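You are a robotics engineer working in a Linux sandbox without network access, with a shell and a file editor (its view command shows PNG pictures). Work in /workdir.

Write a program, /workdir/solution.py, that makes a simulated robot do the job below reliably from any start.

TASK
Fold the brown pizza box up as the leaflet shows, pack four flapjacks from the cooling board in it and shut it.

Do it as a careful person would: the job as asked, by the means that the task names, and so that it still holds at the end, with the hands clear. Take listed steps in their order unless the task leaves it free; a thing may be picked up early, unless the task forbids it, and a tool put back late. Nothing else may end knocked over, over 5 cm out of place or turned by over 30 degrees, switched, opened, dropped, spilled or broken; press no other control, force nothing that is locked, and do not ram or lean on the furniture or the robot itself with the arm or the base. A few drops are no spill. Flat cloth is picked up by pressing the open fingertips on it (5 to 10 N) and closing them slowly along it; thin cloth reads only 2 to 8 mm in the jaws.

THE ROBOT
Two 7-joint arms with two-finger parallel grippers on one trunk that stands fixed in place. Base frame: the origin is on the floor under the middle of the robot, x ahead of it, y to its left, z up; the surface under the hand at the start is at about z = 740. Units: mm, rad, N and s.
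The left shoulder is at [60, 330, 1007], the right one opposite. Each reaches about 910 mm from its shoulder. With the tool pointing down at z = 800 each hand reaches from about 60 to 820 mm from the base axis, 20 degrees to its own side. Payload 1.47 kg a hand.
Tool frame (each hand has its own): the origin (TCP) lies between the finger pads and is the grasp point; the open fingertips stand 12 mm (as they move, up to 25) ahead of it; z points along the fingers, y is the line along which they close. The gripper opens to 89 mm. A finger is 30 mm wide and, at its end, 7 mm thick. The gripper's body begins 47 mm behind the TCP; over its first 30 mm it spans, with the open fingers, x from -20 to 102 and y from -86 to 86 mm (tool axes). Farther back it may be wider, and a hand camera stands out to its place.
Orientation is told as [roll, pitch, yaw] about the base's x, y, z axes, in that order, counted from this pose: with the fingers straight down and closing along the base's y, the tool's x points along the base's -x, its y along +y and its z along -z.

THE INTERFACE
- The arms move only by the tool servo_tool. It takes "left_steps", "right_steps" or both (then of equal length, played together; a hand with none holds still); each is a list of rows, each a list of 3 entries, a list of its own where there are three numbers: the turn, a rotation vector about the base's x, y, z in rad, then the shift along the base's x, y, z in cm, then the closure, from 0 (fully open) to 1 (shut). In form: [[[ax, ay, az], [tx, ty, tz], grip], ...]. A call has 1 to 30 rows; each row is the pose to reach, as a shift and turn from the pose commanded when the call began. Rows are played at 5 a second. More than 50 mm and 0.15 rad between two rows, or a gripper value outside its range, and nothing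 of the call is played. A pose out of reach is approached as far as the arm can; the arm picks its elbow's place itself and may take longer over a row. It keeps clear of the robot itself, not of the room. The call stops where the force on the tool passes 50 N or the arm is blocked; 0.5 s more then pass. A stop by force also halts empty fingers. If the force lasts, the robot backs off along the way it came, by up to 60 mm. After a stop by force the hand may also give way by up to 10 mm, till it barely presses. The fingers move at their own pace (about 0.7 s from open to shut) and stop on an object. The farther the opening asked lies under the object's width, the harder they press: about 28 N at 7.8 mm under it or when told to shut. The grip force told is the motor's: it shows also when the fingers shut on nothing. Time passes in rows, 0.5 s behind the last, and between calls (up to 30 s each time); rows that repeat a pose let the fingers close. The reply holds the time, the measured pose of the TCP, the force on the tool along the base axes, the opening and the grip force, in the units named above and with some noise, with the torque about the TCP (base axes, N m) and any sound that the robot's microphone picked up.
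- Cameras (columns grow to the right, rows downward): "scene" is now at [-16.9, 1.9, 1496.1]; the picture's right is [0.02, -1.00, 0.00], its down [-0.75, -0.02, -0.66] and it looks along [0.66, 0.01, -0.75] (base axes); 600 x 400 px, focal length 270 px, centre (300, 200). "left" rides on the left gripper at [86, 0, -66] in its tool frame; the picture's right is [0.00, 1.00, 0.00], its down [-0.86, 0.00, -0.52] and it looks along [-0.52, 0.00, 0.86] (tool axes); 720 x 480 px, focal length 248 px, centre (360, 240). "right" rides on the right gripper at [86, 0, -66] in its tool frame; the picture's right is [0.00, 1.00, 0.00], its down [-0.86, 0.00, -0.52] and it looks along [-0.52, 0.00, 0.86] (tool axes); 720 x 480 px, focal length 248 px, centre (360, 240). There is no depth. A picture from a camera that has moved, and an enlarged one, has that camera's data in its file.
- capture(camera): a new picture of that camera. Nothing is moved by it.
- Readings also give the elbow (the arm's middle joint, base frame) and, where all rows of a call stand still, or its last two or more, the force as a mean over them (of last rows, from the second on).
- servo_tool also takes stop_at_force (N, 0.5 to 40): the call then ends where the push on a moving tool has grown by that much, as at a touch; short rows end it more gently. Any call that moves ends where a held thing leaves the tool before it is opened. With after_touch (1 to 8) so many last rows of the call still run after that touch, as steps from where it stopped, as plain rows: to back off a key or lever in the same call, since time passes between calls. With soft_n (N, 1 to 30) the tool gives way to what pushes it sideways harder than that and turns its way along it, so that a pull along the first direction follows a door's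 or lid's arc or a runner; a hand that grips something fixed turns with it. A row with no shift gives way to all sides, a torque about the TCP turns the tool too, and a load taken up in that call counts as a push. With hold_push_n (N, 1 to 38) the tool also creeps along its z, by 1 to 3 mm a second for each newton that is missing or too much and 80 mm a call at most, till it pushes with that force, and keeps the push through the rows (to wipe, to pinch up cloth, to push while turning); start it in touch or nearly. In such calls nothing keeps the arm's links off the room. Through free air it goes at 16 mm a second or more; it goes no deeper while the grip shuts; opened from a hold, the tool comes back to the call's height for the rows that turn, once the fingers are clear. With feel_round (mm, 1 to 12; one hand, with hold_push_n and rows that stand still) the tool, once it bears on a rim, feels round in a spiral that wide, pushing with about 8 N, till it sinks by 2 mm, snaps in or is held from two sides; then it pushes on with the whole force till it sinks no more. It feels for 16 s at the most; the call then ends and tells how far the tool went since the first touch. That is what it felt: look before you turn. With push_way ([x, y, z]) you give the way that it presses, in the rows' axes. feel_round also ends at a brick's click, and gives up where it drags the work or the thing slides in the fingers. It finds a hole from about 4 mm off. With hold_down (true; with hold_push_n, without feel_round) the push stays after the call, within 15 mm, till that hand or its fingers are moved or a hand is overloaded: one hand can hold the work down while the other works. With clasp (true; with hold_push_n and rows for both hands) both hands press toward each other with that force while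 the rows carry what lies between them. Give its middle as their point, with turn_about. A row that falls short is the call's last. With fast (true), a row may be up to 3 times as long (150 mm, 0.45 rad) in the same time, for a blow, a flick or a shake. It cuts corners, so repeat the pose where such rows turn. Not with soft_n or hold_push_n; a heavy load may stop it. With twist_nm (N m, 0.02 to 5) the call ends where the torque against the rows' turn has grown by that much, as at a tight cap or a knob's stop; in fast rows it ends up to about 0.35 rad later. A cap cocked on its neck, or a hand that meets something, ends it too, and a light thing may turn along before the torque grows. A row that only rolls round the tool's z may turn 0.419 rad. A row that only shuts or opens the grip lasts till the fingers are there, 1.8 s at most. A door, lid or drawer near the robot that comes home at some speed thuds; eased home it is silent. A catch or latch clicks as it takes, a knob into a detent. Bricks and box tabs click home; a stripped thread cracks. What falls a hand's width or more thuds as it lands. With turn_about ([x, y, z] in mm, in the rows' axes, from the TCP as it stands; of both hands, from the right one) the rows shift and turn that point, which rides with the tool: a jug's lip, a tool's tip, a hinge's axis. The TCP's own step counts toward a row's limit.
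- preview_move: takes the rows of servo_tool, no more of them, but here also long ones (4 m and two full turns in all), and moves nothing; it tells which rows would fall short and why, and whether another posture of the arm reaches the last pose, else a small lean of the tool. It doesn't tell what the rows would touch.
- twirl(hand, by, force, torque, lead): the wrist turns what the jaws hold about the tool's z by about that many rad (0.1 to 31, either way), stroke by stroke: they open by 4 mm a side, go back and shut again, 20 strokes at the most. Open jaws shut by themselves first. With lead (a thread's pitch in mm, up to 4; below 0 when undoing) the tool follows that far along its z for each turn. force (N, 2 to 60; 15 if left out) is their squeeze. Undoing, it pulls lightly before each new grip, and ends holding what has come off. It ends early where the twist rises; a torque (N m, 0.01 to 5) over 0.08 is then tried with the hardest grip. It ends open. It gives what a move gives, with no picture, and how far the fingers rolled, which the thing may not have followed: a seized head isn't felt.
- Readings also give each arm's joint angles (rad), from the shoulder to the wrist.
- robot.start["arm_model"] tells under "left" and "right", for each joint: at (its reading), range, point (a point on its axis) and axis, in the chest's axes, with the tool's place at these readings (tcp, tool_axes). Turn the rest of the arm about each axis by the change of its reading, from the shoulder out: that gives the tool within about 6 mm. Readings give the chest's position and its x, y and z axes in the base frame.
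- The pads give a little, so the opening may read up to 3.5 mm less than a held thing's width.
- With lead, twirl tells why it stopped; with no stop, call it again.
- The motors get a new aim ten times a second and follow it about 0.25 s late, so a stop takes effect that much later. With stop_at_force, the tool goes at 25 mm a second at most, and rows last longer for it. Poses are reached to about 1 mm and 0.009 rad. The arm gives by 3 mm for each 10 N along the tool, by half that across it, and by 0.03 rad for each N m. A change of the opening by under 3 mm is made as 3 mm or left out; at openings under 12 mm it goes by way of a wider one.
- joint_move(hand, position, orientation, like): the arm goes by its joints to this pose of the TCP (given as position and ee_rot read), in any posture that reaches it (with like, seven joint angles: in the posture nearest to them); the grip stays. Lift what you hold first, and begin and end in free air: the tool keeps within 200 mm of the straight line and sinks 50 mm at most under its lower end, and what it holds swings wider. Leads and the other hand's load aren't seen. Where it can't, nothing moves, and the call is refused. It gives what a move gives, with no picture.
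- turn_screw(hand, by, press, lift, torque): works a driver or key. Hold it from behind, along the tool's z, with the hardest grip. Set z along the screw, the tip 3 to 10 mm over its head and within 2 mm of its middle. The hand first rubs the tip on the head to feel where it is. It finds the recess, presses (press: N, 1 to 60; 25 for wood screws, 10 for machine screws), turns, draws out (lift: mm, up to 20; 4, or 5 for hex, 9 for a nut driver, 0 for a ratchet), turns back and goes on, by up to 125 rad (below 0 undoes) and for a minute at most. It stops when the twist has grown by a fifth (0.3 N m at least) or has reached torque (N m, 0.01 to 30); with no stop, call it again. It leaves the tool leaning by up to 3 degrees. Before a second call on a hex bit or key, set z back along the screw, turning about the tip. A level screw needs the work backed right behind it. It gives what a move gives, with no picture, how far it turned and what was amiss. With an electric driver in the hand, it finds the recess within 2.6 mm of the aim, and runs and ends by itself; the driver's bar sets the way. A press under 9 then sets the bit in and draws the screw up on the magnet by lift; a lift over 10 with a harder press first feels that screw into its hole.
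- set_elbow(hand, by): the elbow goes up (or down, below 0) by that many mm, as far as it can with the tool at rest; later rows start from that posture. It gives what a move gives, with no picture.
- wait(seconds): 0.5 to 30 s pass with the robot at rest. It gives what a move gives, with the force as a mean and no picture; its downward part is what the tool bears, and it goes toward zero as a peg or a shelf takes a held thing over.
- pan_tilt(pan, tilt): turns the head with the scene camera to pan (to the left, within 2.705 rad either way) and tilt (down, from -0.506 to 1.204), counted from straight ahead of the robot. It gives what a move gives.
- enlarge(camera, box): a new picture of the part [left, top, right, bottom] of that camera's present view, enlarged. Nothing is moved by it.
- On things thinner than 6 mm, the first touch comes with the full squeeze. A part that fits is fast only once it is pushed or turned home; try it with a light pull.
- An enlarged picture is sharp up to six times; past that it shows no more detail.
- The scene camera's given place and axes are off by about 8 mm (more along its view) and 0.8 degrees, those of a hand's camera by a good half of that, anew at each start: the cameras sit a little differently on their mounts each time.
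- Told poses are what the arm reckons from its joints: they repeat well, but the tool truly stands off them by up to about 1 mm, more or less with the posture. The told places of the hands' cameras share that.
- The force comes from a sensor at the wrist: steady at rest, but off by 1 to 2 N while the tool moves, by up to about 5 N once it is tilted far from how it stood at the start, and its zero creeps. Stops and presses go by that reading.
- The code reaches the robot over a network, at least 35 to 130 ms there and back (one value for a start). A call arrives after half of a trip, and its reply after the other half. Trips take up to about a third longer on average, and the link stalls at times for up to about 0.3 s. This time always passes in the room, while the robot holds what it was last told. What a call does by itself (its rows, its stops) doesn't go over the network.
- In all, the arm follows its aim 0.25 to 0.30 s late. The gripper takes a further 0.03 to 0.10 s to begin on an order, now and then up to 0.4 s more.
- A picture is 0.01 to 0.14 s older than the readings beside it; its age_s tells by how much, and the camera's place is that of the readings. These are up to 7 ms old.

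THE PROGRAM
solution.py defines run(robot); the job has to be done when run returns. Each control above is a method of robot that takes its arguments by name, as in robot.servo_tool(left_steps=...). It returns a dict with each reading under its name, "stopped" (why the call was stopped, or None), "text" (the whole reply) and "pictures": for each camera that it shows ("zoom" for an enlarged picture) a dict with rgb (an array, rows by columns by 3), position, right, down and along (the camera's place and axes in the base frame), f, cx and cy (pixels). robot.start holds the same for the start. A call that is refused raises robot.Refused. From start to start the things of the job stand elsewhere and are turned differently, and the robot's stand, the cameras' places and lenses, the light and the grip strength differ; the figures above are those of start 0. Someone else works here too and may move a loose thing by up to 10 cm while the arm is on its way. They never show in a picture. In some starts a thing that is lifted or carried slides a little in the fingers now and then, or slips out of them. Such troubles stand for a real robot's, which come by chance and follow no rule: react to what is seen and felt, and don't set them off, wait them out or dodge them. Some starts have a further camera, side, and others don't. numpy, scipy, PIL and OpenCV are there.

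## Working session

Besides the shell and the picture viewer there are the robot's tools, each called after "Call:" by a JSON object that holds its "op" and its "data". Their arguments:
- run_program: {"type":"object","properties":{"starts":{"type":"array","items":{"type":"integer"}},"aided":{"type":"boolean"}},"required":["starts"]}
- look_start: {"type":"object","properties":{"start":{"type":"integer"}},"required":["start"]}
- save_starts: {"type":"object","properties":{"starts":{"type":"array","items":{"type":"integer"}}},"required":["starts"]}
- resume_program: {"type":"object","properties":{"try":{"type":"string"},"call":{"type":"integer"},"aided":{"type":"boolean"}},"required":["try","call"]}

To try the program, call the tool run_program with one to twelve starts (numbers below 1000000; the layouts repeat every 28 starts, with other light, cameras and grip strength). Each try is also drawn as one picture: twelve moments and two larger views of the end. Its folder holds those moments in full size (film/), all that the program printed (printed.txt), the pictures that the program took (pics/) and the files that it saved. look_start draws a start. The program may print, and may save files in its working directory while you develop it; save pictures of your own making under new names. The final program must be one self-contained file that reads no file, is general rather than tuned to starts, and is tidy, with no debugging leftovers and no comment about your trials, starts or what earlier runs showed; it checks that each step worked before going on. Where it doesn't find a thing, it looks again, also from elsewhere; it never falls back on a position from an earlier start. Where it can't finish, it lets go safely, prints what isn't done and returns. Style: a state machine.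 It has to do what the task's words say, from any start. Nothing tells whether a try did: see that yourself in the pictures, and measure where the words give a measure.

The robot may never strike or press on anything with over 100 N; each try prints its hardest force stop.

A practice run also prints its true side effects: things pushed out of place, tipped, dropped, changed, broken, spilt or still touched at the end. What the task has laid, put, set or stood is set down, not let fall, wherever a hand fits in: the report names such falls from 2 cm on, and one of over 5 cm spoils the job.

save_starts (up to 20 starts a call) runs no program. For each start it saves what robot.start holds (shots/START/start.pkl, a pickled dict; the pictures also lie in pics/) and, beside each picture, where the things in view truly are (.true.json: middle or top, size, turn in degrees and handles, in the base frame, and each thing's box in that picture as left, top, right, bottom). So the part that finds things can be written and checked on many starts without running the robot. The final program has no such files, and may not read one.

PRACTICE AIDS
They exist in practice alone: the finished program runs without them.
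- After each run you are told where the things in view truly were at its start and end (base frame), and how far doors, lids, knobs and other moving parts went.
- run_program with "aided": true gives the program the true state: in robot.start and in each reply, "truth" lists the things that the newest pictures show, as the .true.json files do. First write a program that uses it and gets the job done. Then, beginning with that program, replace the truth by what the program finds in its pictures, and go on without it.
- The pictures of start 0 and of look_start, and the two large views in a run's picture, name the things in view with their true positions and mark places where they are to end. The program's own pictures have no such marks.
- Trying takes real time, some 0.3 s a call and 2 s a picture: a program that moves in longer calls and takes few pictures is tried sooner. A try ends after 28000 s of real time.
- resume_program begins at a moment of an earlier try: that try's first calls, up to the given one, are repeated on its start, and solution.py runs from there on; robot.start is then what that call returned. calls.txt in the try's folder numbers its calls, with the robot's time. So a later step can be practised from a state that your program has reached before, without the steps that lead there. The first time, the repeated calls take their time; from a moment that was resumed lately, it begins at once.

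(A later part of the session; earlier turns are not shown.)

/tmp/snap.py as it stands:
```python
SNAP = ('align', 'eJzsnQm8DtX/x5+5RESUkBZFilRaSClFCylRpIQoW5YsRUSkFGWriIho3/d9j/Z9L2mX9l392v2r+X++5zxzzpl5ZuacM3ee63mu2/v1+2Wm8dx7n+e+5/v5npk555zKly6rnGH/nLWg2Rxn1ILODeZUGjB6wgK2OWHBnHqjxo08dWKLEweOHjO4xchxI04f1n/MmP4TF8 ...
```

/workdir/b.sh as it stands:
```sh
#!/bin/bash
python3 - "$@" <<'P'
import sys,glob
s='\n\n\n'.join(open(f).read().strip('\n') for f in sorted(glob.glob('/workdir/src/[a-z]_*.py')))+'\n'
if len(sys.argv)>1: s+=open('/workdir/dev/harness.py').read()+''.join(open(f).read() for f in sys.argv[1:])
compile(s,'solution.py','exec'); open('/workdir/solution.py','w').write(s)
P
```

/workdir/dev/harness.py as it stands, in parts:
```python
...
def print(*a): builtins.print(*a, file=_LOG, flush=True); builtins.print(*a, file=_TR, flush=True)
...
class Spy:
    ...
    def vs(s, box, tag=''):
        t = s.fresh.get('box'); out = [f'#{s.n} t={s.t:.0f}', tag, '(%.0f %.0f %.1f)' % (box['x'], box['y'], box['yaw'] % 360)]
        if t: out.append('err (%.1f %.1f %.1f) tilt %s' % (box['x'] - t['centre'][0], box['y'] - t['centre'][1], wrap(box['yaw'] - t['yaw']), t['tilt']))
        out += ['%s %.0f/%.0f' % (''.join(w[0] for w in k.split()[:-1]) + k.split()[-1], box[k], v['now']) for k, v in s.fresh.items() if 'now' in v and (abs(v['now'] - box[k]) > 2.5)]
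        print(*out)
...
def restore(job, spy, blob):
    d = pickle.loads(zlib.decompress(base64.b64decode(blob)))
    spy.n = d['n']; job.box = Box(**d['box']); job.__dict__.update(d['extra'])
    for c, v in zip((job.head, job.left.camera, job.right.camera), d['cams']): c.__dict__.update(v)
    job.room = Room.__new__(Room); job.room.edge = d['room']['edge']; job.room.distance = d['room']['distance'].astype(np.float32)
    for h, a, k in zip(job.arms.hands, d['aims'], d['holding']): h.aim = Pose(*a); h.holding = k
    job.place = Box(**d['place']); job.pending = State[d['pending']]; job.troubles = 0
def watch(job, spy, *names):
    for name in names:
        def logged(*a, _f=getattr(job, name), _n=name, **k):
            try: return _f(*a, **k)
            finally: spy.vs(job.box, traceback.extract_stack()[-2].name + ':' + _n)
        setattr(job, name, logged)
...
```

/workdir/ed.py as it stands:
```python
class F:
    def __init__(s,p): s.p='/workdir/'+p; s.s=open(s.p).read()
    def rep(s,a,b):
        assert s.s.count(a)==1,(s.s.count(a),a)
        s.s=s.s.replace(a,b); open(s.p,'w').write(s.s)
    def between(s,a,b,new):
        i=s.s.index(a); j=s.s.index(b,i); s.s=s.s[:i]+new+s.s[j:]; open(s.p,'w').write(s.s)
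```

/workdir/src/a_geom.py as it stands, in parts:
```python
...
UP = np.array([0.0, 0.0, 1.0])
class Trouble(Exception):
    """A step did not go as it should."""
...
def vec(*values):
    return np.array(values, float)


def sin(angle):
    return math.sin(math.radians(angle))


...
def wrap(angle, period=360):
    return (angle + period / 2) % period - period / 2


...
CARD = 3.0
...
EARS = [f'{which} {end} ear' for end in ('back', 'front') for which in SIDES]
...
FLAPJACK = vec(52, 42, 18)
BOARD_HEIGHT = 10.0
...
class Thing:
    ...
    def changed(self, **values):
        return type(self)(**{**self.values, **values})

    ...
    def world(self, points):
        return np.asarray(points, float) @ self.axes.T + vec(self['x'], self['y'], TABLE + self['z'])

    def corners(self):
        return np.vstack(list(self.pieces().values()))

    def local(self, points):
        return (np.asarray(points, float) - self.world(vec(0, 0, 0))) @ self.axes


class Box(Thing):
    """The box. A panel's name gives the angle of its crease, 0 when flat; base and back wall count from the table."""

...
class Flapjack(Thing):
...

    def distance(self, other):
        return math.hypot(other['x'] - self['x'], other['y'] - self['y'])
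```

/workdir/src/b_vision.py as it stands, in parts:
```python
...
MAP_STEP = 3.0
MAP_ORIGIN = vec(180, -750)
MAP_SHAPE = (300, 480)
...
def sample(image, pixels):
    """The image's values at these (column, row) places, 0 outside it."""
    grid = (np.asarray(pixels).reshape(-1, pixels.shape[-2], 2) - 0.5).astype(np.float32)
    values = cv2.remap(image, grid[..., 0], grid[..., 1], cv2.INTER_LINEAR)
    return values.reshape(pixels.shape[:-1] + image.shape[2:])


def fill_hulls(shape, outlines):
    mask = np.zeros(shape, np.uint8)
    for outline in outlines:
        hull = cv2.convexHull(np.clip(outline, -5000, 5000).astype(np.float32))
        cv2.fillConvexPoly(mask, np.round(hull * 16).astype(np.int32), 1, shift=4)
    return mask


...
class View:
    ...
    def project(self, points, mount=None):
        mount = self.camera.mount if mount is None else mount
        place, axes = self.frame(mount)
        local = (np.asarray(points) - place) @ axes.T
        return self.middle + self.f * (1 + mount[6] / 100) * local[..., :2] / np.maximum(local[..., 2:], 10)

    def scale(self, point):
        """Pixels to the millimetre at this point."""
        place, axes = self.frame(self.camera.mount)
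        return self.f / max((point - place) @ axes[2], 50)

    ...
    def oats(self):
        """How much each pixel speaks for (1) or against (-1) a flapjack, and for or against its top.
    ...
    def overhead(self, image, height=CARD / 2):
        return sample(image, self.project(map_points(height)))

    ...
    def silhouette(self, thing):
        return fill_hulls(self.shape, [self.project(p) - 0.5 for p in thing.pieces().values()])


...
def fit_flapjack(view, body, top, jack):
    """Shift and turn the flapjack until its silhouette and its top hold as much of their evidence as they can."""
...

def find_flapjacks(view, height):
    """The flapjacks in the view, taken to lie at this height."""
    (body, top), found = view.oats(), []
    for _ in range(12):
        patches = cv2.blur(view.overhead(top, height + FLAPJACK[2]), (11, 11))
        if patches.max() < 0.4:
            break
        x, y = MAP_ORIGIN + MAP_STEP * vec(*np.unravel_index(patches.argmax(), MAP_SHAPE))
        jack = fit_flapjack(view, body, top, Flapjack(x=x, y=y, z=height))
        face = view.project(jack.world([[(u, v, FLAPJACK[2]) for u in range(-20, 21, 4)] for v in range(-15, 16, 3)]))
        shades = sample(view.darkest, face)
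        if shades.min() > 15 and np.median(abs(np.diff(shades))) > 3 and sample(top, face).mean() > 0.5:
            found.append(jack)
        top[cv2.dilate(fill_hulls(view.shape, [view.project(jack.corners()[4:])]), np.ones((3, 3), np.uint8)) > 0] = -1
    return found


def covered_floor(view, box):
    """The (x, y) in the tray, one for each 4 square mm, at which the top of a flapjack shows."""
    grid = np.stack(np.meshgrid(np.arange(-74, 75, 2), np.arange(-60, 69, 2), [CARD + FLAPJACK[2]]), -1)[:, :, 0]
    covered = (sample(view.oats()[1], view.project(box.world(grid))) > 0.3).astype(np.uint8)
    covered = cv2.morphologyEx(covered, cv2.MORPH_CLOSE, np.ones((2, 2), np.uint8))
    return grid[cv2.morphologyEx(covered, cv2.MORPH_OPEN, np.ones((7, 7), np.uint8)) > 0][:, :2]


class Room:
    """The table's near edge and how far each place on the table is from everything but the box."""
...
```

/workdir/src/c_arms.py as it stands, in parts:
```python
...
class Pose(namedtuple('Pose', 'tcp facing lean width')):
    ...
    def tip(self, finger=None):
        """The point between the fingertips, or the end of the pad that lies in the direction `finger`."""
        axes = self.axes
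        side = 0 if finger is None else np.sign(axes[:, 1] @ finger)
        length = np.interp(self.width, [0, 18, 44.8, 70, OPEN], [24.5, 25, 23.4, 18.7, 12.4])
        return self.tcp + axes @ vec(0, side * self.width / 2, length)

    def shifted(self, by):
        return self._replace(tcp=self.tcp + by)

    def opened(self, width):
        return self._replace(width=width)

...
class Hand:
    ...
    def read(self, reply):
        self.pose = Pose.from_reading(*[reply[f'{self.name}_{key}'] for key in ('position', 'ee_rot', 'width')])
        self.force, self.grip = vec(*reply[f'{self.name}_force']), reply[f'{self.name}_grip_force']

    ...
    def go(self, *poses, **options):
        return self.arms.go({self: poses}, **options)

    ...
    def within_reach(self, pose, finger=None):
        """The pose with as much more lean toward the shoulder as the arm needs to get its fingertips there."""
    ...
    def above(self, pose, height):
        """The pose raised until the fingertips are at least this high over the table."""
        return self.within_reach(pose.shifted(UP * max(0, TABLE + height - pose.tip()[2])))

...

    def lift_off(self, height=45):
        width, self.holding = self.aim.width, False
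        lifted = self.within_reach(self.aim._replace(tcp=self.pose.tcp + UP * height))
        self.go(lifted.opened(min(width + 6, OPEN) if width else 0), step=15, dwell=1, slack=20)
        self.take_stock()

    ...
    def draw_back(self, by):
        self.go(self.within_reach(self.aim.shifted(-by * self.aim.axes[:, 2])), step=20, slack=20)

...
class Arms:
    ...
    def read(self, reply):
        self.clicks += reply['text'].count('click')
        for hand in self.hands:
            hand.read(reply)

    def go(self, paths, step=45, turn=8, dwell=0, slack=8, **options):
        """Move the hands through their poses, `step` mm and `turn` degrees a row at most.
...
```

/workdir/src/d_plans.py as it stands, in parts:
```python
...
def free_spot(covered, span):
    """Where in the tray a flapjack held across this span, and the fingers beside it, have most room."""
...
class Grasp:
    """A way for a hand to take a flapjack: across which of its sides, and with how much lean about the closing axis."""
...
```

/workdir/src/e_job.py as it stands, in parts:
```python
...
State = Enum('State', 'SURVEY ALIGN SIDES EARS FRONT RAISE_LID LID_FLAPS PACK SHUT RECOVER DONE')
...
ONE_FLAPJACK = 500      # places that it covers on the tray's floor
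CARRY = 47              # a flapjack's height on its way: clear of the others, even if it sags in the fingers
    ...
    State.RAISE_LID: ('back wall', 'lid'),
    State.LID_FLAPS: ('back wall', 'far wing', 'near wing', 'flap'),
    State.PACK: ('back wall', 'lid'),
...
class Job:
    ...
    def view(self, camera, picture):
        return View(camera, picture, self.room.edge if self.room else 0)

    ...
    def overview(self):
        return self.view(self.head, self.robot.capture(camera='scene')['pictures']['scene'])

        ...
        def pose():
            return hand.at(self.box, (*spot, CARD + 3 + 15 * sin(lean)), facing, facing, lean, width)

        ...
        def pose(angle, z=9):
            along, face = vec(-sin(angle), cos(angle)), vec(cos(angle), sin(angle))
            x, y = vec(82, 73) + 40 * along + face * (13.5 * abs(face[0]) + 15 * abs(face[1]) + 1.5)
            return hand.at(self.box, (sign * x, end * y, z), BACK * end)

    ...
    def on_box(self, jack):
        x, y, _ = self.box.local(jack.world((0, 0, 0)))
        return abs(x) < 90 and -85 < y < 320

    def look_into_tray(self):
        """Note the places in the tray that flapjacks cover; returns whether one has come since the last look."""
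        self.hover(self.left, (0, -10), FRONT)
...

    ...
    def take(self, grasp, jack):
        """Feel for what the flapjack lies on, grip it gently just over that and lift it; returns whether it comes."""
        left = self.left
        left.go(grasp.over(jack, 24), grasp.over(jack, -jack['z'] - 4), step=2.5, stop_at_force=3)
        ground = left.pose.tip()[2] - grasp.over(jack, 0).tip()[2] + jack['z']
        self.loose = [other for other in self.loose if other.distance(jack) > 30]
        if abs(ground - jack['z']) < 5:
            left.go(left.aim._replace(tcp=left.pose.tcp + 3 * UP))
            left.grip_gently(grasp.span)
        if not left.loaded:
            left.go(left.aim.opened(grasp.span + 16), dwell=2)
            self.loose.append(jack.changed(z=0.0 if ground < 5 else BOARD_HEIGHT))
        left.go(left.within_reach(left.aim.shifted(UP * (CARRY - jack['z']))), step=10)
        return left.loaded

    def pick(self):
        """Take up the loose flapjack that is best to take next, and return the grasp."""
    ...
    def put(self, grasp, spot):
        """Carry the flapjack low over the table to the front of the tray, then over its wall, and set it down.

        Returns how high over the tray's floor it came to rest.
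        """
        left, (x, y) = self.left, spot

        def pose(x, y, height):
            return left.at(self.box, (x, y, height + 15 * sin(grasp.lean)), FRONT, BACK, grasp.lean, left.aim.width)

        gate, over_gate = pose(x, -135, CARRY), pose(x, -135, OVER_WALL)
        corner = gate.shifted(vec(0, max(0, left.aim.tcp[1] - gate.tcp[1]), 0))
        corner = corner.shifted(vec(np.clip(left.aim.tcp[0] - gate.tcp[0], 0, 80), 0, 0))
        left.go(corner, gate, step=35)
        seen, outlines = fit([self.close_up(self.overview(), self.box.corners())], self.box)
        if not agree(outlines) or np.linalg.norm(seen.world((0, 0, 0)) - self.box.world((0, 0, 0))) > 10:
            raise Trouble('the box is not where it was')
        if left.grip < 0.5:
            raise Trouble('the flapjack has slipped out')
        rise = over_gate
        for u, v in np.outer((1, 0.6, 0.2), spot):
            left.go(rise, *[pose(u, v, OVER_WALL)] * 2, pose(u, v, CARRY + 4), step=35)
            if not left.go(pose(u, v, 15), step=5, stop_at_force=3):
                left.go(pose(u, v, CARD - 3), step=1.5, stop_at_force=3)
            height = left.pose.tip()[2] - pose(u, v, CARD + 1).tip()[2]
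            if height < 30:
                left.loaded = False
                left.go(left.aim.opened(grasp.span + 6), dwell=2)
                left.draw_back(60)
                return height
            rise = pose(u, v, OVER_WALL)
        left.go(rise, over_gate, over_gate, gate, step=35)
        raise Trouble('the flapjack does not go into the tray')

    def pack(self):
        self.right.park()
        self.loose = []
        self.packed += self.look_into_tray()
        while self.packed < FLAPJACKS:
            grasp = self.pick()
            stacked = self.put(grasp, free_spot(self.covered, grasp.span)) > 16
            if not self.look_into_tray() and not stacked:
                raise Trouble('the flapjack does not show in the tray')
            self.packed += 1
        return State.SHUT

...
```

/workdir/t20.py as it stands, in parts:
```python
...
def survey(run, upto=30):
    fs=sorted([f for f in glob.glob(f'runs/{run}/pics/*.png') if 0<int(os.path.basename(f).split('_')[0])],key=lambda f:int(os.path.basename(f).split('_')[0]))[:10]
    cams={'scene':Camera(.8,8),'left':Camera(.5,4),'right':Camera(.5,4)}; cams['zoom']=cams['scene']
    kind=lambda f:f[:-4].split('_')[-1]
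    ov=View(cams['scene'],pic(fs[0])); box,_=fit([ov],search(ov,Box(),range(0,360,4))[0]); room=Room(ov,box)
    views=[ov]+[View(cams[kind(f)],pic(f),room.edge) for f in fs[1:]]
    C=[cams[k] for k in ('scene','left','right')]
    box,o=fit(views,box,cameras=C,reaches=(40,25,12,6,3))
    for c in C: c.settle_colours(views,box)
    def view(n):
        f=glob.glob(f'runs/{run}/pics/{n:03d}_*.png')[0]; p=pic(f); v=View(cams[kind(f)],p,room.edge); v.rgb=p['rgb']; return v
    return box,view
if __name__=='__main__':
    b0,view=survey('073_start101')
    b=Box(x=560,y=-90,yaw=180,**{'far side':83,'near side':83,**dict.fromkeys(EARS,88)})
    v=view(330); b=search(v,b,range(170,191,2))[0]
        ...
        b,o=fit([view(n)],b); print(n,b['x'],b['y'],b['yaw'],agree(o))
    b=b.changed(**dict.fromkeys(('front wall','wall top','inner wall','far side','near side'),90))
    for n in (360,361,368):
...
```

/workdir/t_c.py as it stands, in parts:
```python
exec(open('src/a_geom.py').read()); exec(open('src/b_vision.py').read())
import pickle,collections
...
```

```bash
cd /workdir; python3 - <<'P'
exec(open('/workdir/ed.py').read())
f=F('src/a_geom.py')
f.rep("""
    def distance(self, other):
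        return math.hypot(other['x'] - self['x'], other['y'] - self['y'])
""","")
f.rep("""        return (np.asarray(points, float) - self.world(vec(0, 0, 0))) @ self.axes
""","""        return (np.asarray(points, float) - self.world(vec(0, 0, 0))) @ self.axes

    def distance(self, other):
        return math.hypot(other['x'] - self['x'], other['y'] - self['y'])
""")
f=F('src/b_vision.py')
f.between("def find_flapjacks(","def covered_floor(",'''def stands_out(view, body, jack):
    """Whether the evidence fills the flapjack's silhouette and ends at its outline."""
    inside, size = view.silhouette(jack), 2 * int(6 * view.scale(jack.world((0, 0, 0)))) + 1
    ring = cv2.dilate(inside, np.ones((size, size), np.uint8)) - inside
    return cv2.mean(body, inside)[0] - cv2.mean(body, ring)[0] > 1.6


def find_flapjacks(view, height):
    """The flapjacks in the view, taken to lie at this height. One that lies plain side up is told by its shape."""
    (body, top), found = view.oats(), []
    for _ in range(12):
        patches = cv2.blur(view.overhead(np.maximum(top, (top + body) / 2), height + FLAPJACK[2]), (11, 11))
        if patches.max() < 0.4:
            break
        x, y = MAP_ORIGIN + MAP_STEP * vec(*np.unravel_index(patches.argmax(), MAP_SHAPE))
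        jack = fit_flapjack(view, body, top, Flapjack(x=x, y=y, z=height))
        face = view.project(jack.world([[(u, v, FLAPJACK[2]) for u in range(-20, 21, 4)] for v in range(-15, 16, 3)]))
        shades = sample(view.darkest, face)
        oaty = np.median(abs(np.diff(shades))) > 3 and sample(top, face).mean() > 0.5
        if shades.min() > 15 and (oaty or stands_out(view, body, jack)):
            found.append(jack)
        top[cv2.dilate(fill_hulls(view.shape, [view.project(jack.corners()[4:])]), np.ones((3, 3), np.uint8)) > 0] = -1
    return found


''')
f=F('src/e_job.py')
f.rep("        if abs(ground - jack['z']) < 5:\n","        if abs(ground - jack['z']) < 5 or ground > BOARD_HEIGHT + FLAPJACK[2] / 2:\n")
f.rep("left.go(left.within_reach(left.aim.shifted(UP * (CARRY - jack['z']))), step=10)","left.go(left.above(left.aim, CARRY + 15 * sin(grasp.lean)), step=10)")
f.rep('''        """Carry the flapjack low over the table to the front of the tray, then over its wall, and set it down.

        Returns how high over the tray's floor it came to rest.
        """
''','''        """Carry the flapjack low over the table to the front of the tray, then over its wall, and set it down."""
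''')
f.rep("np.linalg.norm(seen.world((0, 0, 0)) - self.box.world((0, 0, 0))) > 10","seen.distance(self.box) > 10")
f.rep("""        if left.grip < 0.5:
            raise Trouble('the flapjack has slipped out')
        rise = over_gate
""","""        left.check_load()
        rise = over_gate
""")
f.rep("""            height = left.pose.tip()[2] - pose(u, v, CARD + 1).tip()[2]
            if height < 30:
                left.loaded = False
                left.go(left.aim.opened(grasp.span + 6), dwell=2)
                left.draw_back(60)
                return height
""","""            left.check_load()
            if left.pose.tip()[2] < pose(u, v, 34).tip()[2]:
                left.loaded = False
                left.go(left.aim.opened(grasp.span + 6), dwell=2)
                return left.draw_back(60)
""")
f.rep("""            grasp = self.pick()
            stacked = self.put(grasp, free_spot(self.covered, grasp.span)) > 16
            if not self.look_into_tray() and not stacked:
                raise Trouble('the flapjack does not show in the tray')
""","""            grasp, place = self.pick(), self.box
            self.put(grasp, free_spot(self.covered, grasp.span))
            if not self.look_into_tray() and self.box.distance(place) > 8:
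                raise Trouble('the flapjack has missed the tray')
""")
f=F('src/c_arms.py')
f.rep("""    def lift_off(self, height=45):""","""    def check_load(self):
        if self.grip < 0.5:
            self.loaded = False
            raise Trouble('the flapjack has slipped out')

    def lift_off(self, height=45):""")
P
ls -t dev | head -5; cat dev/harness.py; cat res.sh; cat dev/$(ls -t dev | head -1) | head -40; sed -n 330,352p runs/077_start211/calls.txt | cut -c1-200
```

```text
r211.py
r200.py
harness.py
r4.py
force.py

# ================= dev harness
import builtins, pickle, json, base64, traceback, time, zlib
np.set_printoptions(precision=1, suppress=True, linewidth=200)
_LOG = open('log.txt', 'w'); _TR = open('trace.txt', 'w')
def print(*a): builtins.print(*a, file=_LOG, flush=True); builtins.print(*a, file=_TR, flush=True)
def short(n): return n.replace('brown pizza box', '').strip().replace('right', 'near').replace('left', 'far').replace('lid wing', 'wing').replace('lid flap', 'flap') or 'box'
class Spy:
    def __init__(s, robot, n=0):
        s.r = robot; s.start = robot.start; s.n = n; s.Refused = robot.Refused; s.t = robot.start.get('time_s', 0); s.parts = {}; s.jacks = []; s.fresh = {}; s.meta = []
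    def __getattr__(s, name):
        f = getattr(s.r, name)
        def call(**kw):
            r = f(**kw); s.n += 1; s.t = r.get('time_s', s.t)
            j = s.__dict__.get('job')
            where = [x.name for x in traceback.extract_stack()[:-1] if x.name not in ('go', 'play', 'call', 'run', 'logged', '<listcomp>', '<module>', '_run_code', '_run_module_code', 'run_path', '_run_module_as_main')][-3:]
            if r.get('truth') is not None and r.get('pictures'):
                s.fresh = {short(t['name']): t for t in r['truth'] if t['name'] != 'flapjack'}; s.parts.update(s.fresh)
                s.jacks = [t for t in r['truth'] if t['name'] == 'flapjack']
            if r.get('pictures') and name in ('capture', 'enlarge'):
                s.meta.append(dict(n=s.n, cam=kw['camera'], kind=list(r['pictures'])[0], truth=r.get('truth'), box=dict(j.box.values), state=str(getattr(j, 'state', '')), where=where,
                                   mounts={k: c.mount.tolist() for k, c in (('scene', j.head), ('left', j.left.camera), ('right', j.right.camera))}))
                json.dump(s.meta, open('meta.json', 'w'), default=float)
            elif 'left_position' in r:
                out = [f'  {s.n} t={s.t:.0f}', '/'.join(where)]
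                for h in ('left', 'right'):
                    p = Pose.from_reading(*[r[f'{h}_{k}'] for k in ('position', 'ee_rot', 'width')])
                    out += [h[0].upper() + ('*' if f'{h}_steps' in kw else ' '), j.box.local(p.tip()), 'w%.1f g%.0f' % (p.width, r[h + '_grip_force']), 'F', vec(*r[h + '_force']) @ j.box.axes]
                    if f'{h}_steps' in kw:
                        J = s.start.get('arm_model', {}).get(h, {}).get('range')
                        if J is not None: out += ['lim%s%d:%.2f' % (h[0], k + 1, min(a - q[0], q[1] - a)) for k, (q, a) in enumerate(zip(J, r[h + '_joint angles'])) if min(a - q[0], q[1] - a) < 0.12]
                builtins.print(*out, file=_TR, flush=True)
            x = ' | '.join(l for l in r['text'].split('\n') if l.startswith(('heard', 'stopped')) or 'out of reach' in l or 'click' in l or 'thud' in l)
            if x and 'changed by' not in x: print('   !', s.n, '/'.join(where), x[:230])
            return r
        return call
    def vs(s, box, tag=''):
        t = s.fresh.get('box'); out = [f'#{s.n} t={s.t:.0f}', tag, '(%.0f %.0f %.1f)' % (box['x'], box['y'], box['yaw'] % 360)]
        if t: out.append('err (%.1f %.1f %.1f) tilt %s' % (box['x'] - t['centre'][0], box['y'] - t['centre'][1], wrap(box['yaw'] - t['yaw']), t['tilt']))
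        out += ['%s %.0f/%.0f' % (''.join(w[0] for w in k.split()[:-1]) + k.split()[-1], box[k], v['now']) for k, v in s.fresh.items() if 'now' in v and (abs(v['now'] - box[k]) > 2.5)]
        print(*out)
SNAPS = {}
def snapshot(job, spy, tag):
    d = dict(n=spy.n, box=job.box.values, cams=[dict(c.__dict__) for c in (job.head, job.left.camera, job.right.camera)],
             room=job.room and dict(edge=job.room.edge, distance=np.round(job.room.distance).astype(np.int16)), aims=[tuple(h.aim) for h in job.arms.hands], place=job.place.values, pending=job.pending.name, holding=[h.holding for h in job.arms.hands],
             extra={k: v for k, v in job.__dict__.items() if isinstance(v, (int, float, str, Counter, set))})
    SNAPS[tag] = (spy.n, base64.b64encode(zlib.compress(pickle.dumps(d))).decode())
    json.dump(SNAPS, open('snaps.json', 'w'))
def restore(job, spy, blob):
    d = pickle.loads(zlib.decompress(base64.b64decode(blob)))
    spy.n = d['n']; job.box = Box(**d['box']); job.__dict__.update(d['extra'])
    for c, v in zip((job.head, job.left.camera, job.right.camera), d['cams']): c.__dict__.update(v)
    job.room = Room.__new__(Room); job.room.edge = d['room']['edge']; job.room.distance = d['room']['distance'].astype(np.float32)
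    for h, a, k in zip(job.arms.hands, d['aims'], d['holding']): h.aim = Pose(*a); h.holding = k
    job.place = Box(**d['place']); job.pending = State[d['pending']]; job.troubles = 0
def watch(job, spy, *names):
    for name in names:
        def logged(*a, _f=getattr(job, name), _n=name, **k):
            try: return _f(*a, **k)
            finally: spy.vs(job.box, traceback.extract_stack()[-2].name + ':' + _n)
        setattr(job, name, logged)
def resumed(robot, n=None, **box):
    spy = Spy(robot); job = spy.job = Job(spy); restore(job, spy, SNAP[1])
    if n:
        spy.n = n
        for h in job.arms.hands: h.aim = h.pose
    job.box = job.box.changed(**box)
    return spy, job
def angles(spy, cam, tag, *names):
    spy.capture(camera=cam); t = spy.fresh.get('box', {})
    print('     ', tag, {n: v['now'] for n, v in spy.fresh.items() if 'now' in v and (not names or n in names)}, t.get('centre'), t.get('yaw'), t.get('tilt'))
SNAP = None
#!/bin/bash
# res.sh TRY TAG devfiles... : build with the snapshot; prints the call to resume at
t=$1; tag=$2; shift 2
python3 - $t $tag <<'P'
import json,sys
n,b=json.load(open(f'/workdir/runs/{sys.argv[1]}/snaps.json'))[sys.argv[2]]
open('/tmp/snap.py','w').write(f"SNAP = ({sys.argv[2].split(':')[0]!r}, {b!r})\n"); print('resume',sys.argv[1],'call',n)
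P
/workdir/b.sh "$@" /tmp/snap.py
def run(robot):
    spy = Spy(robot); job = spy.job = Job(spy); left = job.left
    def show(tag):
        r = spy.capture(camera='scene'); T = list(r.get('truth') or [])
        r2 = spy.capture(camera='left'); T += list(r2.get('truth') or [])
        print(tag, 'tip', left.pose.tip(), 'facing %.0f' % left.pose.facing, 'lean', left.pose.lean, 'w %.1f g %.1f' % (left.pose.width, left.grip), 'F', left.force)
        for t in T:
            if t['name'] in ('flapjack', 'brown pizza box', 'brown pizza box back wall'): print('     ', t['name'], t['centre'], t.get('yaw'), t.get('tilt'), t.get('now'))
        return T
    T = show('lifted')
    b = [t for t in T if t['name'] == 'brown pizza box'][0]
    job.box = Box(x=b['centre'][0], y=b['centre'][1], yaw=b['yaw'])
    left.aim = left.pose.opened(39.2 if left.pose.width < 45 else 49.2)
    lean = float(np.linalg.norm(left.pose.lean)); x, y = -30, -28
    def pose(x, y, height):
        return left.at(job.box, (x, y, height + 1 + 15 * sin(lean)), FRONT, BACK, lean, left.aim.width)
    gate = pose(x, -135, 38)
    corner = gate.shifted(vec(0, max(0, left.aim.tcp[1] - gate.tcp[1]), 0))
    corner = corner.shifted(vec(np.clip(left.aim.tcp[0] - gate.tcp[0], 0, 80), 0, 0))
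    try:
        left.go(corner, gate, step=35); show('gate')
        left.go(pose(x, -115, 64), step=35); show('up')
        left.go(pose(x, y, 64), step=35); show('over')
        print(left.go(pose(x, y, 14), step=5, stop_at_force=3)); show('down')
    except Exception:
        print(traceback.format_exc()[-300:])
330 588.1 s capture
331 590.6 s servo_tool
332 590.7 s capture
333 595.0 s servo_tool
334 596.0 s servo_tool
335 597.4 s servo_tool
336 599.0 s servo_tool
337 600.2 s servo_tool
338 602.5 s servo_tool
339 602.6 s capture
340 602.7 s enlarge
341 603.7 s servo_tool
342 604.9 s servo_tool
343 606.1 s servo_tool
344 607.0 s servo_tool
345 608.2 s servo_tool
346 609.2 s servo_tool
347 610.3 s servo_tool
348 611.5 s servo_tool
349 613.0 s servo_tool
350 614.2 s servo_tool
351 615.2 s servo_tool
352 616.0 s joint_move
```

```bash
cd /workdir; grep -h "put" runs/074_start1*/trace.txt | grep -o " g[0-9]*" | awk 'NR%2==1' | sort | uniq -c; grep -h "put" runs/074_start110/trace.txt | head -14 | cut -c1-140
cat > mksnap.py <<'P'
# mksnap.py RUN : snapshot with the calibration of a run without harness -> /tmp/snap.py
src=open('t20.py').read().split("if __name__")[0].replace("return box,view","return box,view,C,Room(ov,box)")
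exec(src)
run=sys.argv[1]; b0,view,C,room=survey(run)
F=dict.fromkeys(('front wall','wall top','inner wall','far side','near side',*EARS),90)
b=Box(x=float(sys.argv[2]),y=float(sys.argv[3]),yaw=180,**F,**{'back wall':40,'lid':9,'far wing':96,'near wing':96,'flap':68})
d=dict(n=0,box=b.values,cams=[dict(c.__dict__) for c in C],room=dict(edge=room.edge,distance=np.round(room.distance).astype(np.int16)),aims=[],place=b.values,pending='PACK',holding=[],
       extra=dict(folded={'far side','near side',*EARS,'front wall','far wing','near wing','flap'}))
open('/tmp/snap.py','w').write(f"SNAP = ('pack', {base64.b64encode(zlib.compress(pickle.dumps(d))).decode()!r})\n")
P
python3 mksnap.py 077_start211 500 -90; ls -la /tmp/snap.py; cat runs/078_start211/log.txt | head -12
```

```text
     89  g0
      4  g2
     47  g3
    124  g4
     40  g5
      1  g7
      4  g8
  330 t=586 staged/pack/put L* [ -29.3 -135.5   39.4] w40.7 g4 F [-0.1 -0.5 -0.9] R  [124.8 407.  297.5] w88.8 g0 F [-0.3  0.1 -0.1]
  333 t=587 staged/pack/put L* [ -29.1 -115.3   65.1] w40.7 g4 F [ 0.1 -0.3 -0.3] R  [124.7 407.  297.5] w88.8 g0 F [-0.6 -0.  -0.1]
  334 t=590 staged/pack/put L* [-30.6  31.2  65.7] w40.7 g4 F [ 0.  -0.5 -0.6] R  [124.9 407.1 297.5] w88.8 g0 F [-0.4 -0.  -0.2]
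  335 t=592 staged/pack/put L* [-29.8  31.3  14.9] w40.7 g4 F [-0.1 -0.5 -0.6] R  [124.9 407.1 297.4] w88.8 g0 F [-0.5 -0.  -0.2]
  336 t=595 staged/pack/put L* [-29.7  31.2   4.2] w40.7 g4 F [-0.3 -0.3  0.2] R  [124.9 407.1 297.4] w88.8 g0 F [-0.5 -0.  -0.1]
  337 t=597 staged/pack/put L* [-29.7  31.2   5.1] w48.5 g0 F [-0.1 -0.5  0.1] R  [124.9 407.1 297.5] w88.8 g0 F [-0.4  0.1 -0.1]
  338 t=598 pack/put/draw_back L* [-29.7  31.4  65. ] w48.5 g0 F [-0.1 -0.8 -0.2] R  [124.9 407.1 297.5] w88.8 g0 F [-0.4  0.1 -0.2]
  351 t=618 staged/pack/put L* [  29.7 -135.9   38.4] w40.7 g3 F [ 0.  -0.4 -0.4] R  [125.2 407.  297.4] w88.8 g0 F [-0.3 -0.1 -0.1]
  354 t=619 staged/pack/put L* [  30.7 -116.4   64.5] w40.7 g4 F [ 0.1 -1.  -1. ] R  [125.2 406.8 297.4] w88.8 g0 F [-0.5 -0.1  0.1]
  355 t=621 staged/pack/put L* [29.4 30.8 64.2] w40.7 g3 F [-0.4 -0.8 -0.8] R  [125.3 407.  297.4] w88.8 g0 F [-0.5 -0.1 -0.2]
  356 t=624 staged/pack/put L* [30.3 31.2 14.9] w40.7 g3 F [-0.4 -0.7 -0.5] liml7:0.11 R  [125.3 407.  297.4] w88.8 g0 F [-0.5 -0.1 -0.1]
  357 t=626 staged/pack/put L* [29.9 32.   3.7] w40.7 g3 F [-0.2 -0.1 -0.5] liml7:0.10 R  [125.3 407.1 297.4] w88.8 g0 F [-0.5 -0.1 -0.1]
  358 t=628 staged/pack/put L* [30.  31.3  4.3] w47.7 g0 F [ 0.2 -0.4 -0.2] liml7:0.11 R  [125.3 407.1 297.4] w88.8 g0 F [-0.4 -0.  -0.1]
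  359 t=629 pack/put/draw_back L* [30.5 31.2 64.2] w47.7 g0 F [ 0.  -0.4 -0.7] R  [125.2 407.1 297.4] w88.8 g0 F [-0.4 -0.1 -0.1]
-rw-r--r-- 1 agent agent 49264 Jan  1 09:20 /tmp/snap.py
lifted tip [677.9 182.2 779.1] facing 115 lean [0.  0.2 0. ] w 41.3 g 3.6 F [ 0.  -0.6 -0.3]
      brown pizza box [502.0, -59.0, 741.0] 180.0 0 None
      flapjack [532.0, -90.0, 752.0] 90.0 0 None
      flapjack [678.0, 182.0, 773.0] 115.0 2 None
      flapjack [545.0, 105.0, 759.0] 119.0 0 None
      flapjack [599.0, 164.0, 759.0] 126.0 0 None
      brown pizza box [502.0, -59.0, 741.0] 180.0 0 None
      flapjack [532.0, -90.0, 752.0] 90.0 0 None
      flapjack [678.0, 182.0, 773.0] 115.0 2 None
      flapjack [545.0, 105.0, 759.0] 119.0 0 None
      flapjack [599.0, 164.0, 759.0] 126.0 0 None
gate tip [532.7  77.2 778.8] facing 90 lean [ 0.1 -0.4  0. ] w 41.3 g 3.3 F [ 0.2 -0.2 -0.7]
```

```bash
cd /workdir; cat > dev/r211b.py <<'P'
def run(robot):
    spy = Spy(robot); job = spy.job = Job(spy); left = job.left
    restore(job, spy, SNAP[1]); watch(job, spy, 'review')
    job.box = job.box.changed(x=502.0, y=-59.0); job.place = job.box
    def show(tag):
        T = list(spy.capture(camera='left').get('truth') or [])
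        print(tag, 'tip', job.box.local(left.pose.tip()), 'w %.1f g %.1f' % (left.pose.width, left.grip), [(t['centre'], t.get('yaw'), t.get('tilt')) for t in T if t['name'] in ('flapjack', 'brown pizza box')])
    def looked(_f=job.look_into_tray):
        r = _f(); print('  cover %.2f' % (len(job.covered) / ONE_FLAPJACK), r, 'true', [(job.box.local(t['centre']).round(), round(wrap(t['yaw'] - job.box['yaw'], 180)), t['tilt']) for t in spy.jacks if abs(job.box.local(t['centre'])).max() < 90]); return r
    job.look_into_tray = looked
    left.aim = left.pose.opened(39.2); left.loaded = True
    grasp = Grasp(left, Flapjack(x=678, y=182, z=10, yaw=115), 0)
    job.covered = np.array([(x, y) for x in range(-50, -9, 2) for y in range(6, 57, 2)]); job.packed = 1
    def start():
        job.pending = State.PACK
        left.go(left.above(left.aim, CARRY + 15 * sin(grasp.lean)), step=10); show('lifted')
        job.put(grasp, free_spot(job.covered, grasp.span)); show('put')
        return State.PACK
    job.survey = start
    try: job.run()
    except Exception: print(traceback.format_exc()[-600:])
    job.overview(); spy.vs(job.box, 'end'); print('packed', job.packed)
P
./b.sh dev/r211b.py /tmp/snap.py
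```

```text
(no output)
```

Call:
{"op": "resume_program", "data": {"try": "077_start211", "call": 337, "aided": true}}

```text
start 211: the program ran to its end; ended at 734 s after 84 calls; force stops 0; side effects: none; picture: runs/079_start211/film.png
truly, at the start (base frame, mm): brown pizza box middle [583.0, -182.0, 741.0], turned 177.0 degrees; flapjack middle [599.0, 164.0, 759.0], turned 126.0 degrees; brown pizza box inside top [583.0, -184.0, 743.0], turned 177.0 degrees; flapjack middle [733.0, 242.0, 759.0], turned 123.0 degrees; flapjack middle [545.0, 105.0, 759.0], turned 119.0 degrees; flapjack middle [678.0, 182.0, 759.0], turned 116.0 degrees; brown pizza box right side middle [477.0, -177.0, 741.0], turned to -0.0 degrees (shut 90.0, open 0.0); brown pizza box right back ear middle [473.0, -277.0, 741.0], turned to 0.0 degrees (shut 90.0, open 0.0); brown pizza box right front ear middle [483.0, -75.0, 741.0], turned to -0.0 degrees (shut 90.0, open 0.0); brown pizza box back wall middle [578.0, -283.0, 741.0], turned to -0.0 degrees (shut 90.0, open 0.0); brown pizza box right lid wing middle [478.0, -377.0, 741.0], turned to 0.0 degrees (shut 90.0, open 0.0); brown pizza box front wall middle [588.0, -82.0, 741.0], turned to -0.0 degrees (shut 90.0, open 0.0); cooling board middle [639.0, 174.0, 745.0], turned 120.0 degrees; brown pizza box wall top middle [589.0, -54.0, 741.0], turned to -0.0 degrees (shut 90.0, open 0.0); brown pizza box inner wall middle [591.0, -28.0, 741.0], turned to 0.0 degrees (shut 90.0, open 0.0); brown pizza box lid middle [573.0, -379.0, 741.0], turned to 0.0 degrees (shut 90.0, open 0.0)
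truly, at the end (base frame, mm): brown pizza box middle [503.0, -57.0, 741.0], turned 180.0 degrees; brown pizza box inside top [503.0, -58.0, 743.0], turned 180.0 degrees
truly, parts that move: brown pizza box right side turns from 90 (shut) to 0 (open) degrees: -0 at the start, -0 to 89.4 on the way, 89.4 at the end; brown pizza box right back ear turns from 90 (shut) to 0 (open) degrees: 0 at the start, 0 to 94 on the way, 90.5 at the end; brown pizza box right front ear turns from 90 (shut) to 0 (open) degrees: -0 at the start, -0 to 90 on the way, 89.6 at the end; brown pizza box back wall turns from 90 (shut) to 0 (open) degrees: -0 at the start, -0 to 90.6 on the way, 87.4 at the end; brown pizza box right lid wing turns from 90 (shut) to 0 (open) degrees: 0 at the start, 0 to 96.6 on the way, 96.5 at the end; brown pizza box front wall turns from 90 (shut) to 0 (open) degrees: -0 at the start, -0 to 90.5 on the way, 89.4 at the end; brown pizza box wall top turns from 90 (shut) to 0 (open) degrees: -0 at the start, -0 to 82.9 on the way, 82.7 at the end; brown pizza box inner wall turns from 90 (shut) to 0 (open) degrees: 0 at the start, 0 to 96.3 on the way, 96.3 at the end
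```

```bash
cd /workdir; cat runs/079_start211/log.txt | cut -c1-260; grep "put" runs/079_start211/trace.txt | cut -c1-90 | head -16
```

```text
lifted tip [-176.  -241.8   47.2] w 41.3 g 2.9 [([502.0, -59.0, 741.0], 180.0, 0), ([532.0, -90.0, 752.0], 90.0, 0), ([678.0, 182.0, 782.0], 115.0, 2), ([545.0, 105.0, 759.0], 119.0, 0), ([599.0, 164.0, 759.0], 126.0, 0)]
put tip [29.1 31.7 79.8] w 48.0 g 0.0 [([502.0, -59.0, 741.0], 180.0, 0), ([532.0, -90.0, 752.0], 90.0, 0), ([473.0, -91.0, 752.0], 90.0, 0), ([545.0, 105.0, 759.0], 119.0, 0), ([599.0, 164.0, 759.0], 126.0, 0)]
  cover 2.39 True true [(array([-30.,  31.,  12.]), -90, 0), (array([29., 32., 12.]), -90, 0)]
  cover 3.40 True true [(array([-30.,  31.,  12.]), -90, 0), (array([29., 32., 12.]), -90, 0), (array([-30., -28.,  12.]), -90, 0)]
  cover 4.52 True true [(array([-30.,  31.,  12.]), -90, 0), (array([29., 33., 12.]), -90, 0), (array([-31., -28.,  12.]), -90, 0), (array([ 30., -27.,  12.]), -90, 0)]
#83 t=732 shut:review (503 -56 179.5) err (-0.4 0.9 -0.5) tilt 0 wtop 90/83 iwall 90/96
The box is folded, packed and shut.
#84 t=732 end (503 -56 179.5) err (-0.4 0.9 -0.5) tilt 0
packed 4
  3 t=603 start/put L* [  29.5 -135.4   46.6] w41.3 g4 F [ 0.1  0.2 -0.4] R  [132.6 411.  
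  6 t=606 start/put L* [30.1 31.8 51.2] w41.3 g3 F [ 0.2  0.6 -0.4] R  [132.6 411.1 297.7]
  7 t=608 start/put L* [29.3 31.3 18.5] w41.3 g3 F [-0.   0.5 -0.5] liml7:0.10 R  [132.6 4
  8 t=610 start/put L* [29.3 31.4 19.5] w48.0 g0 F [-0.1  0.5 -0.1] liml7:0.10 R  [132.6 4
  9 t=611 start/put/draw_back L* [29.1 31.7 79.8] w48.0 g0 F [-0.   0.5 -0.3] R  [132.6 41
put tip [29.1 31.7 79.8] w 48.0 g 0.0 [([502.0, -59.0, 741.0], 180.0, 0), ([532.0, -90.0, 
  29 t=638 pack/put L* [ -30.3 -135.6   46.8] w40.8 g4 F [ 0.1  0.3 -0.6] R  [129.7 411.8 
  32 t=640 pack/put L* [-29.9 -28.7  50.1] w40.8 g4 F [ 0.2  0.6 -0.6] R  [129.7 411.9 297
  33 t=643 pack/put L* [-30.2 -28.3  14.8] w40.8 g4 F [-0.   0.4 -0.3] R  [129.7 411.8 297
  34 t=645 pack/put L* [-30.2 -28.5   4. ] w40.8 g4 F [-0.   0.5 -0.2] R  [129.7 411.8 297
  35 t=647 pack/put L* [-30.2 -28.6   5. ] w48.5 g0 F [ 0.1  0.3 -0.2] R  [129.7 411.8 297
  36 t=648 pack/put/draw_back L* [-29.  -27.3  65.2] w48.5 g0 F [-0.   0.8 -0.1] R  [129.6
  49 t=666 pack/put L* [  30.8 -134.8   47.1] w41.3 g3 F [-0.3  0.1 -0.8] R  [129.6 412.  
  52 t=668 pack/put L* [ 31.1 -26.9  50.4] w41.3 g3 F [ 0.1  0.5 -0.4] R  [129.6 412.  297
  53 t=670 pack/put L* [ 30.8 -27.7  14.9] w41.3 g3 F [-0.   0.3 -0.5] R  [129.6 412.  297
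  54 t=673 pack/put L* [ 30.5 -27.6   3.8] w41.3 g3 F [ 0.1  0.5 -0.2] R  [129.6 412.  297
```

View /workdir/runs/079_start211/film.png

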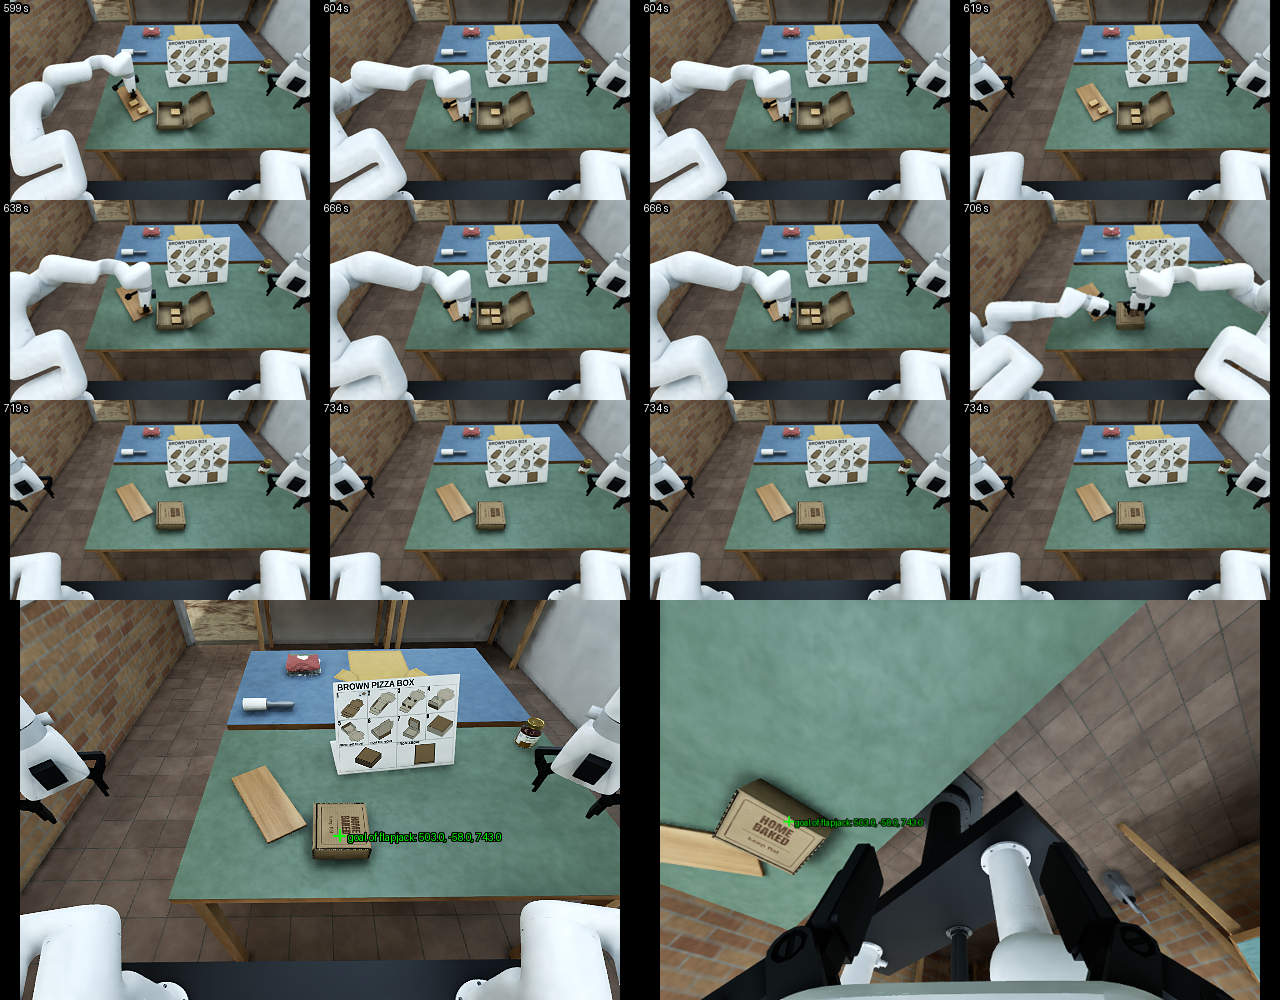

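```bash
cd /workdir; python3 - <<'P'
s=open('/workdir/dev/r211b.py').read()
s=s.replace("""        job.put(grasp, free_spot(job.covered, grasp.span)); show('put')
""","""        left.go(left.aim.shifted(vec(599 - 678 + 10, 164 - 182 + 9, 0)))
        left.go(left.aim.shifted(-20 * UP), step=2, stop_at_force=3); left.loaded = False
        left.go(left.aim.opened(60), dwell=2); left.draw_back(60); show('stacked')
""").replace("    job.survey = start\n","""    job.survey = start
    def outside(view, *a, _f=job.outside):
        r = _f(view, *a); print(f'  #{spy.n} jacks', [(round(j['x']), round(j['y']), round(j['yaw'] % 180)) for j in r], 'true', [(t['centre'], t['yaw'] % 180, t['tilt']) for t in spy.jacks if not job.on_box(Flapjack(x=t['centre'][0], y=t['centre'][1]))]); return r
    job.outside = outside
    job.shut = lambda: State.DONE
""")
open('/workdir/dev/r211c.py','w').write(s)
P
./b.sh dev/r211c.py /tmp/snap.py; grep -n "capture\|enlarge" runs/077_start211/calls.txt | tail -42 | cut -d: -f2 | tr '\n' ';'
```

```text
442 753.5 s enlarge;445 758.3 s capture;448 763.3 s capture;449 763.4 s enlarge;452 768.1 s capture;455 772.8 s capture;456 772.9 s enlarge;459 777.7 s capture;462 782.5 s capture;463 782.6 s enlarge;466 787.4 s capture;469 792.0 s capture;470 792.1 s enlarge;473 797.0 s capture;476 801.9 s capture;477 802.0 s enlarge;480 806.7 s capture;483 811.5 s capture;484 811.6 s enlarge;487 816.3 s capture;490 821.2 s capture;491 821.3 s enlarge;494 826.0 s capture;497 830.7 s capture;498 830.8 s enlarge;501 835.4 s capture;504 840.2 s capture;505 840.3 s enlarge;508 845.0 s capture;511 849.9 s capture;512 850.0 s enlarge;515 854.7 s capture;521 862.2 s capture;522 863.5 s enlarge;524 865.8 s capture;527 871.7 s capture;532 883.6 s capture;534 885.4 s capture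;550 924.8 s capture;551 925.9 s enlarge;553 928.0 s capture;556 934.6 s capture;
```

Call:
{"op": "resume_program", "data": {"try": "077_start211", "call": 337, "aided": true}}

```text
start 211: the program ran to its end; ended at 1735 s after 649 calls; force stops 0; side effects: none; picture: runs/080_start211/film.png
truly, at the start (base frame, mm): brown pizza box middle [583.0, -182.0, 741.0], turned 177.0 degrees; flapjack middle [599.0, 164.0, 759.0], turned 126.0 degrees; brown pizza box inside top [583.0, -184.0, 743.0], turned 177.0 degrees; flapjack middle [733.0, 242.0, 759.0], turned 123.0 degrees; flapjack middle [545.0, 105.0, 759.0], turned 119.0 degrees; flapjack middle [678.0, 182.0, 759.0], turned 116.0 degrees; brown pizza box right side middle [477.0, -177.0, 741.0], turned to -0.0 degrees (shut 90.0, open 0.0); brown pizza box right back ear middle [473.0, -277.0, 741.0], turned to 0.0 degrees (shut 90.0, open 0.0); brown pizza box right front ear middle [483.0, -75.0, 741.0], turned to -0.0 degrees (shut 90.0, open 0.0); brown pizza box back wall middle [578.0, -283.0, 741.0], turned to -0.0 degrees (shut 90.0, open 0.0); brown pizza box right lid wing middle [478.0, -377.0, 741.0], turned to 0.0 degrees (shut 90.0, open 0.0); brown pizza box front wall middle [588.0, -82.0, 741.0], turned to -0.0 degrees (shut 90.0, open 0.0); cooling board middle [639.0, 174.0, 745.0], turned 120.0 degrees; brown pizza box wall top middle [589.0, -54.0, 741.0], turned to -0.0 degrees (shut 90.0, open 0.0); brown pizza box inner wall middle [591.0, -28.0, 741.0], turned to 0.0 degrees (shut 90.0, open 0.0); brown pizza box lid middle [573.0, -379.0, 741.0], turned to 0.0 degrees (shut 90.0, open 0.0)
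truly, at the end (base frame, mm): brown pizza box middle [535.0, -70.0, 741.0], turned -180.0 degrees; flapjack middle [565.0, -101.0, 752.0], turned 90.0 degrees; brown pizza box inside top [535.0, -72.0, 743.0], turned -180.0 degrees; flapjack middle [610.0, 173.0, 777.0], turned 115.0 degrees; flapjack middle [545.0, 105.0, 759.0], turned 119.0 degrees; flapjack middle [600.0, 164.0, 759.0], turned 126.0 degrees; brown pizza box lid flap middle [536.0, -277.0, 891.0], turned to 68.9 degrees (shut 90.0, open 0.0); brown pizza box right lid wing middle [461.0, -225.0, 837.0], turned to 96.5 degrees (shut 90.0, open 0.0); brown pizza box lid middle [536.0, -235.0, 822.0], turned to 7.2 degrees (shut 90.0, open 0.0); brown pizza box left lid wing middle [610.0, -224.0, 837.0], turned to 98.3 degrees (shut 90.0, open 0.0); brown pizza box right back ear middle [480.0, -142.0, 766.0], turned to 93.9 degrees (shut 90.0, open 0.0)
truly, parts that move: brown pizza box right side turns from 90 (shut) to 0 (open) degrees: -0 at the start, -0 to 89 on the way, 89 at the end; brown pizza box right back ear turns from 90 (shut) to 0 (open) degrees: 0 at the start, 0 to 94 on the way, 93.9 at the end; brown pizza box right front ear turns from 90 (shut) to 0 (open) degrees: -0 at the start, -0 to 89.6 on the way, 89.6 at the end; brown pizza box back wall turns from 90 (shut) to 0 (open) degrees: -0 at the start, -0 to 40.2 on the way, 38.2 at the end; brown pizza box right lid wing turns from 90 (shut) to 0 (open) degrees: 0 at the start, 0 to 96.6 on the way, 96.5 at the end; brown pizza box front wall turns from 90 (shut) to 0 (open) degrees: -0 at the start, -0 to 89.6 on the way, 89.5 at the end; brown pizza box wall top turns from 90 (shut) to 0 (open) degrees: -0 at the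 start, -0 to 83.1 on the way, 80.8 at the end; brown pizza box inner wall turns from 90 (shut) to 0 (open) degrees: 0 at the start, 0 to 98.9 on the way, 98.2 at the end
```

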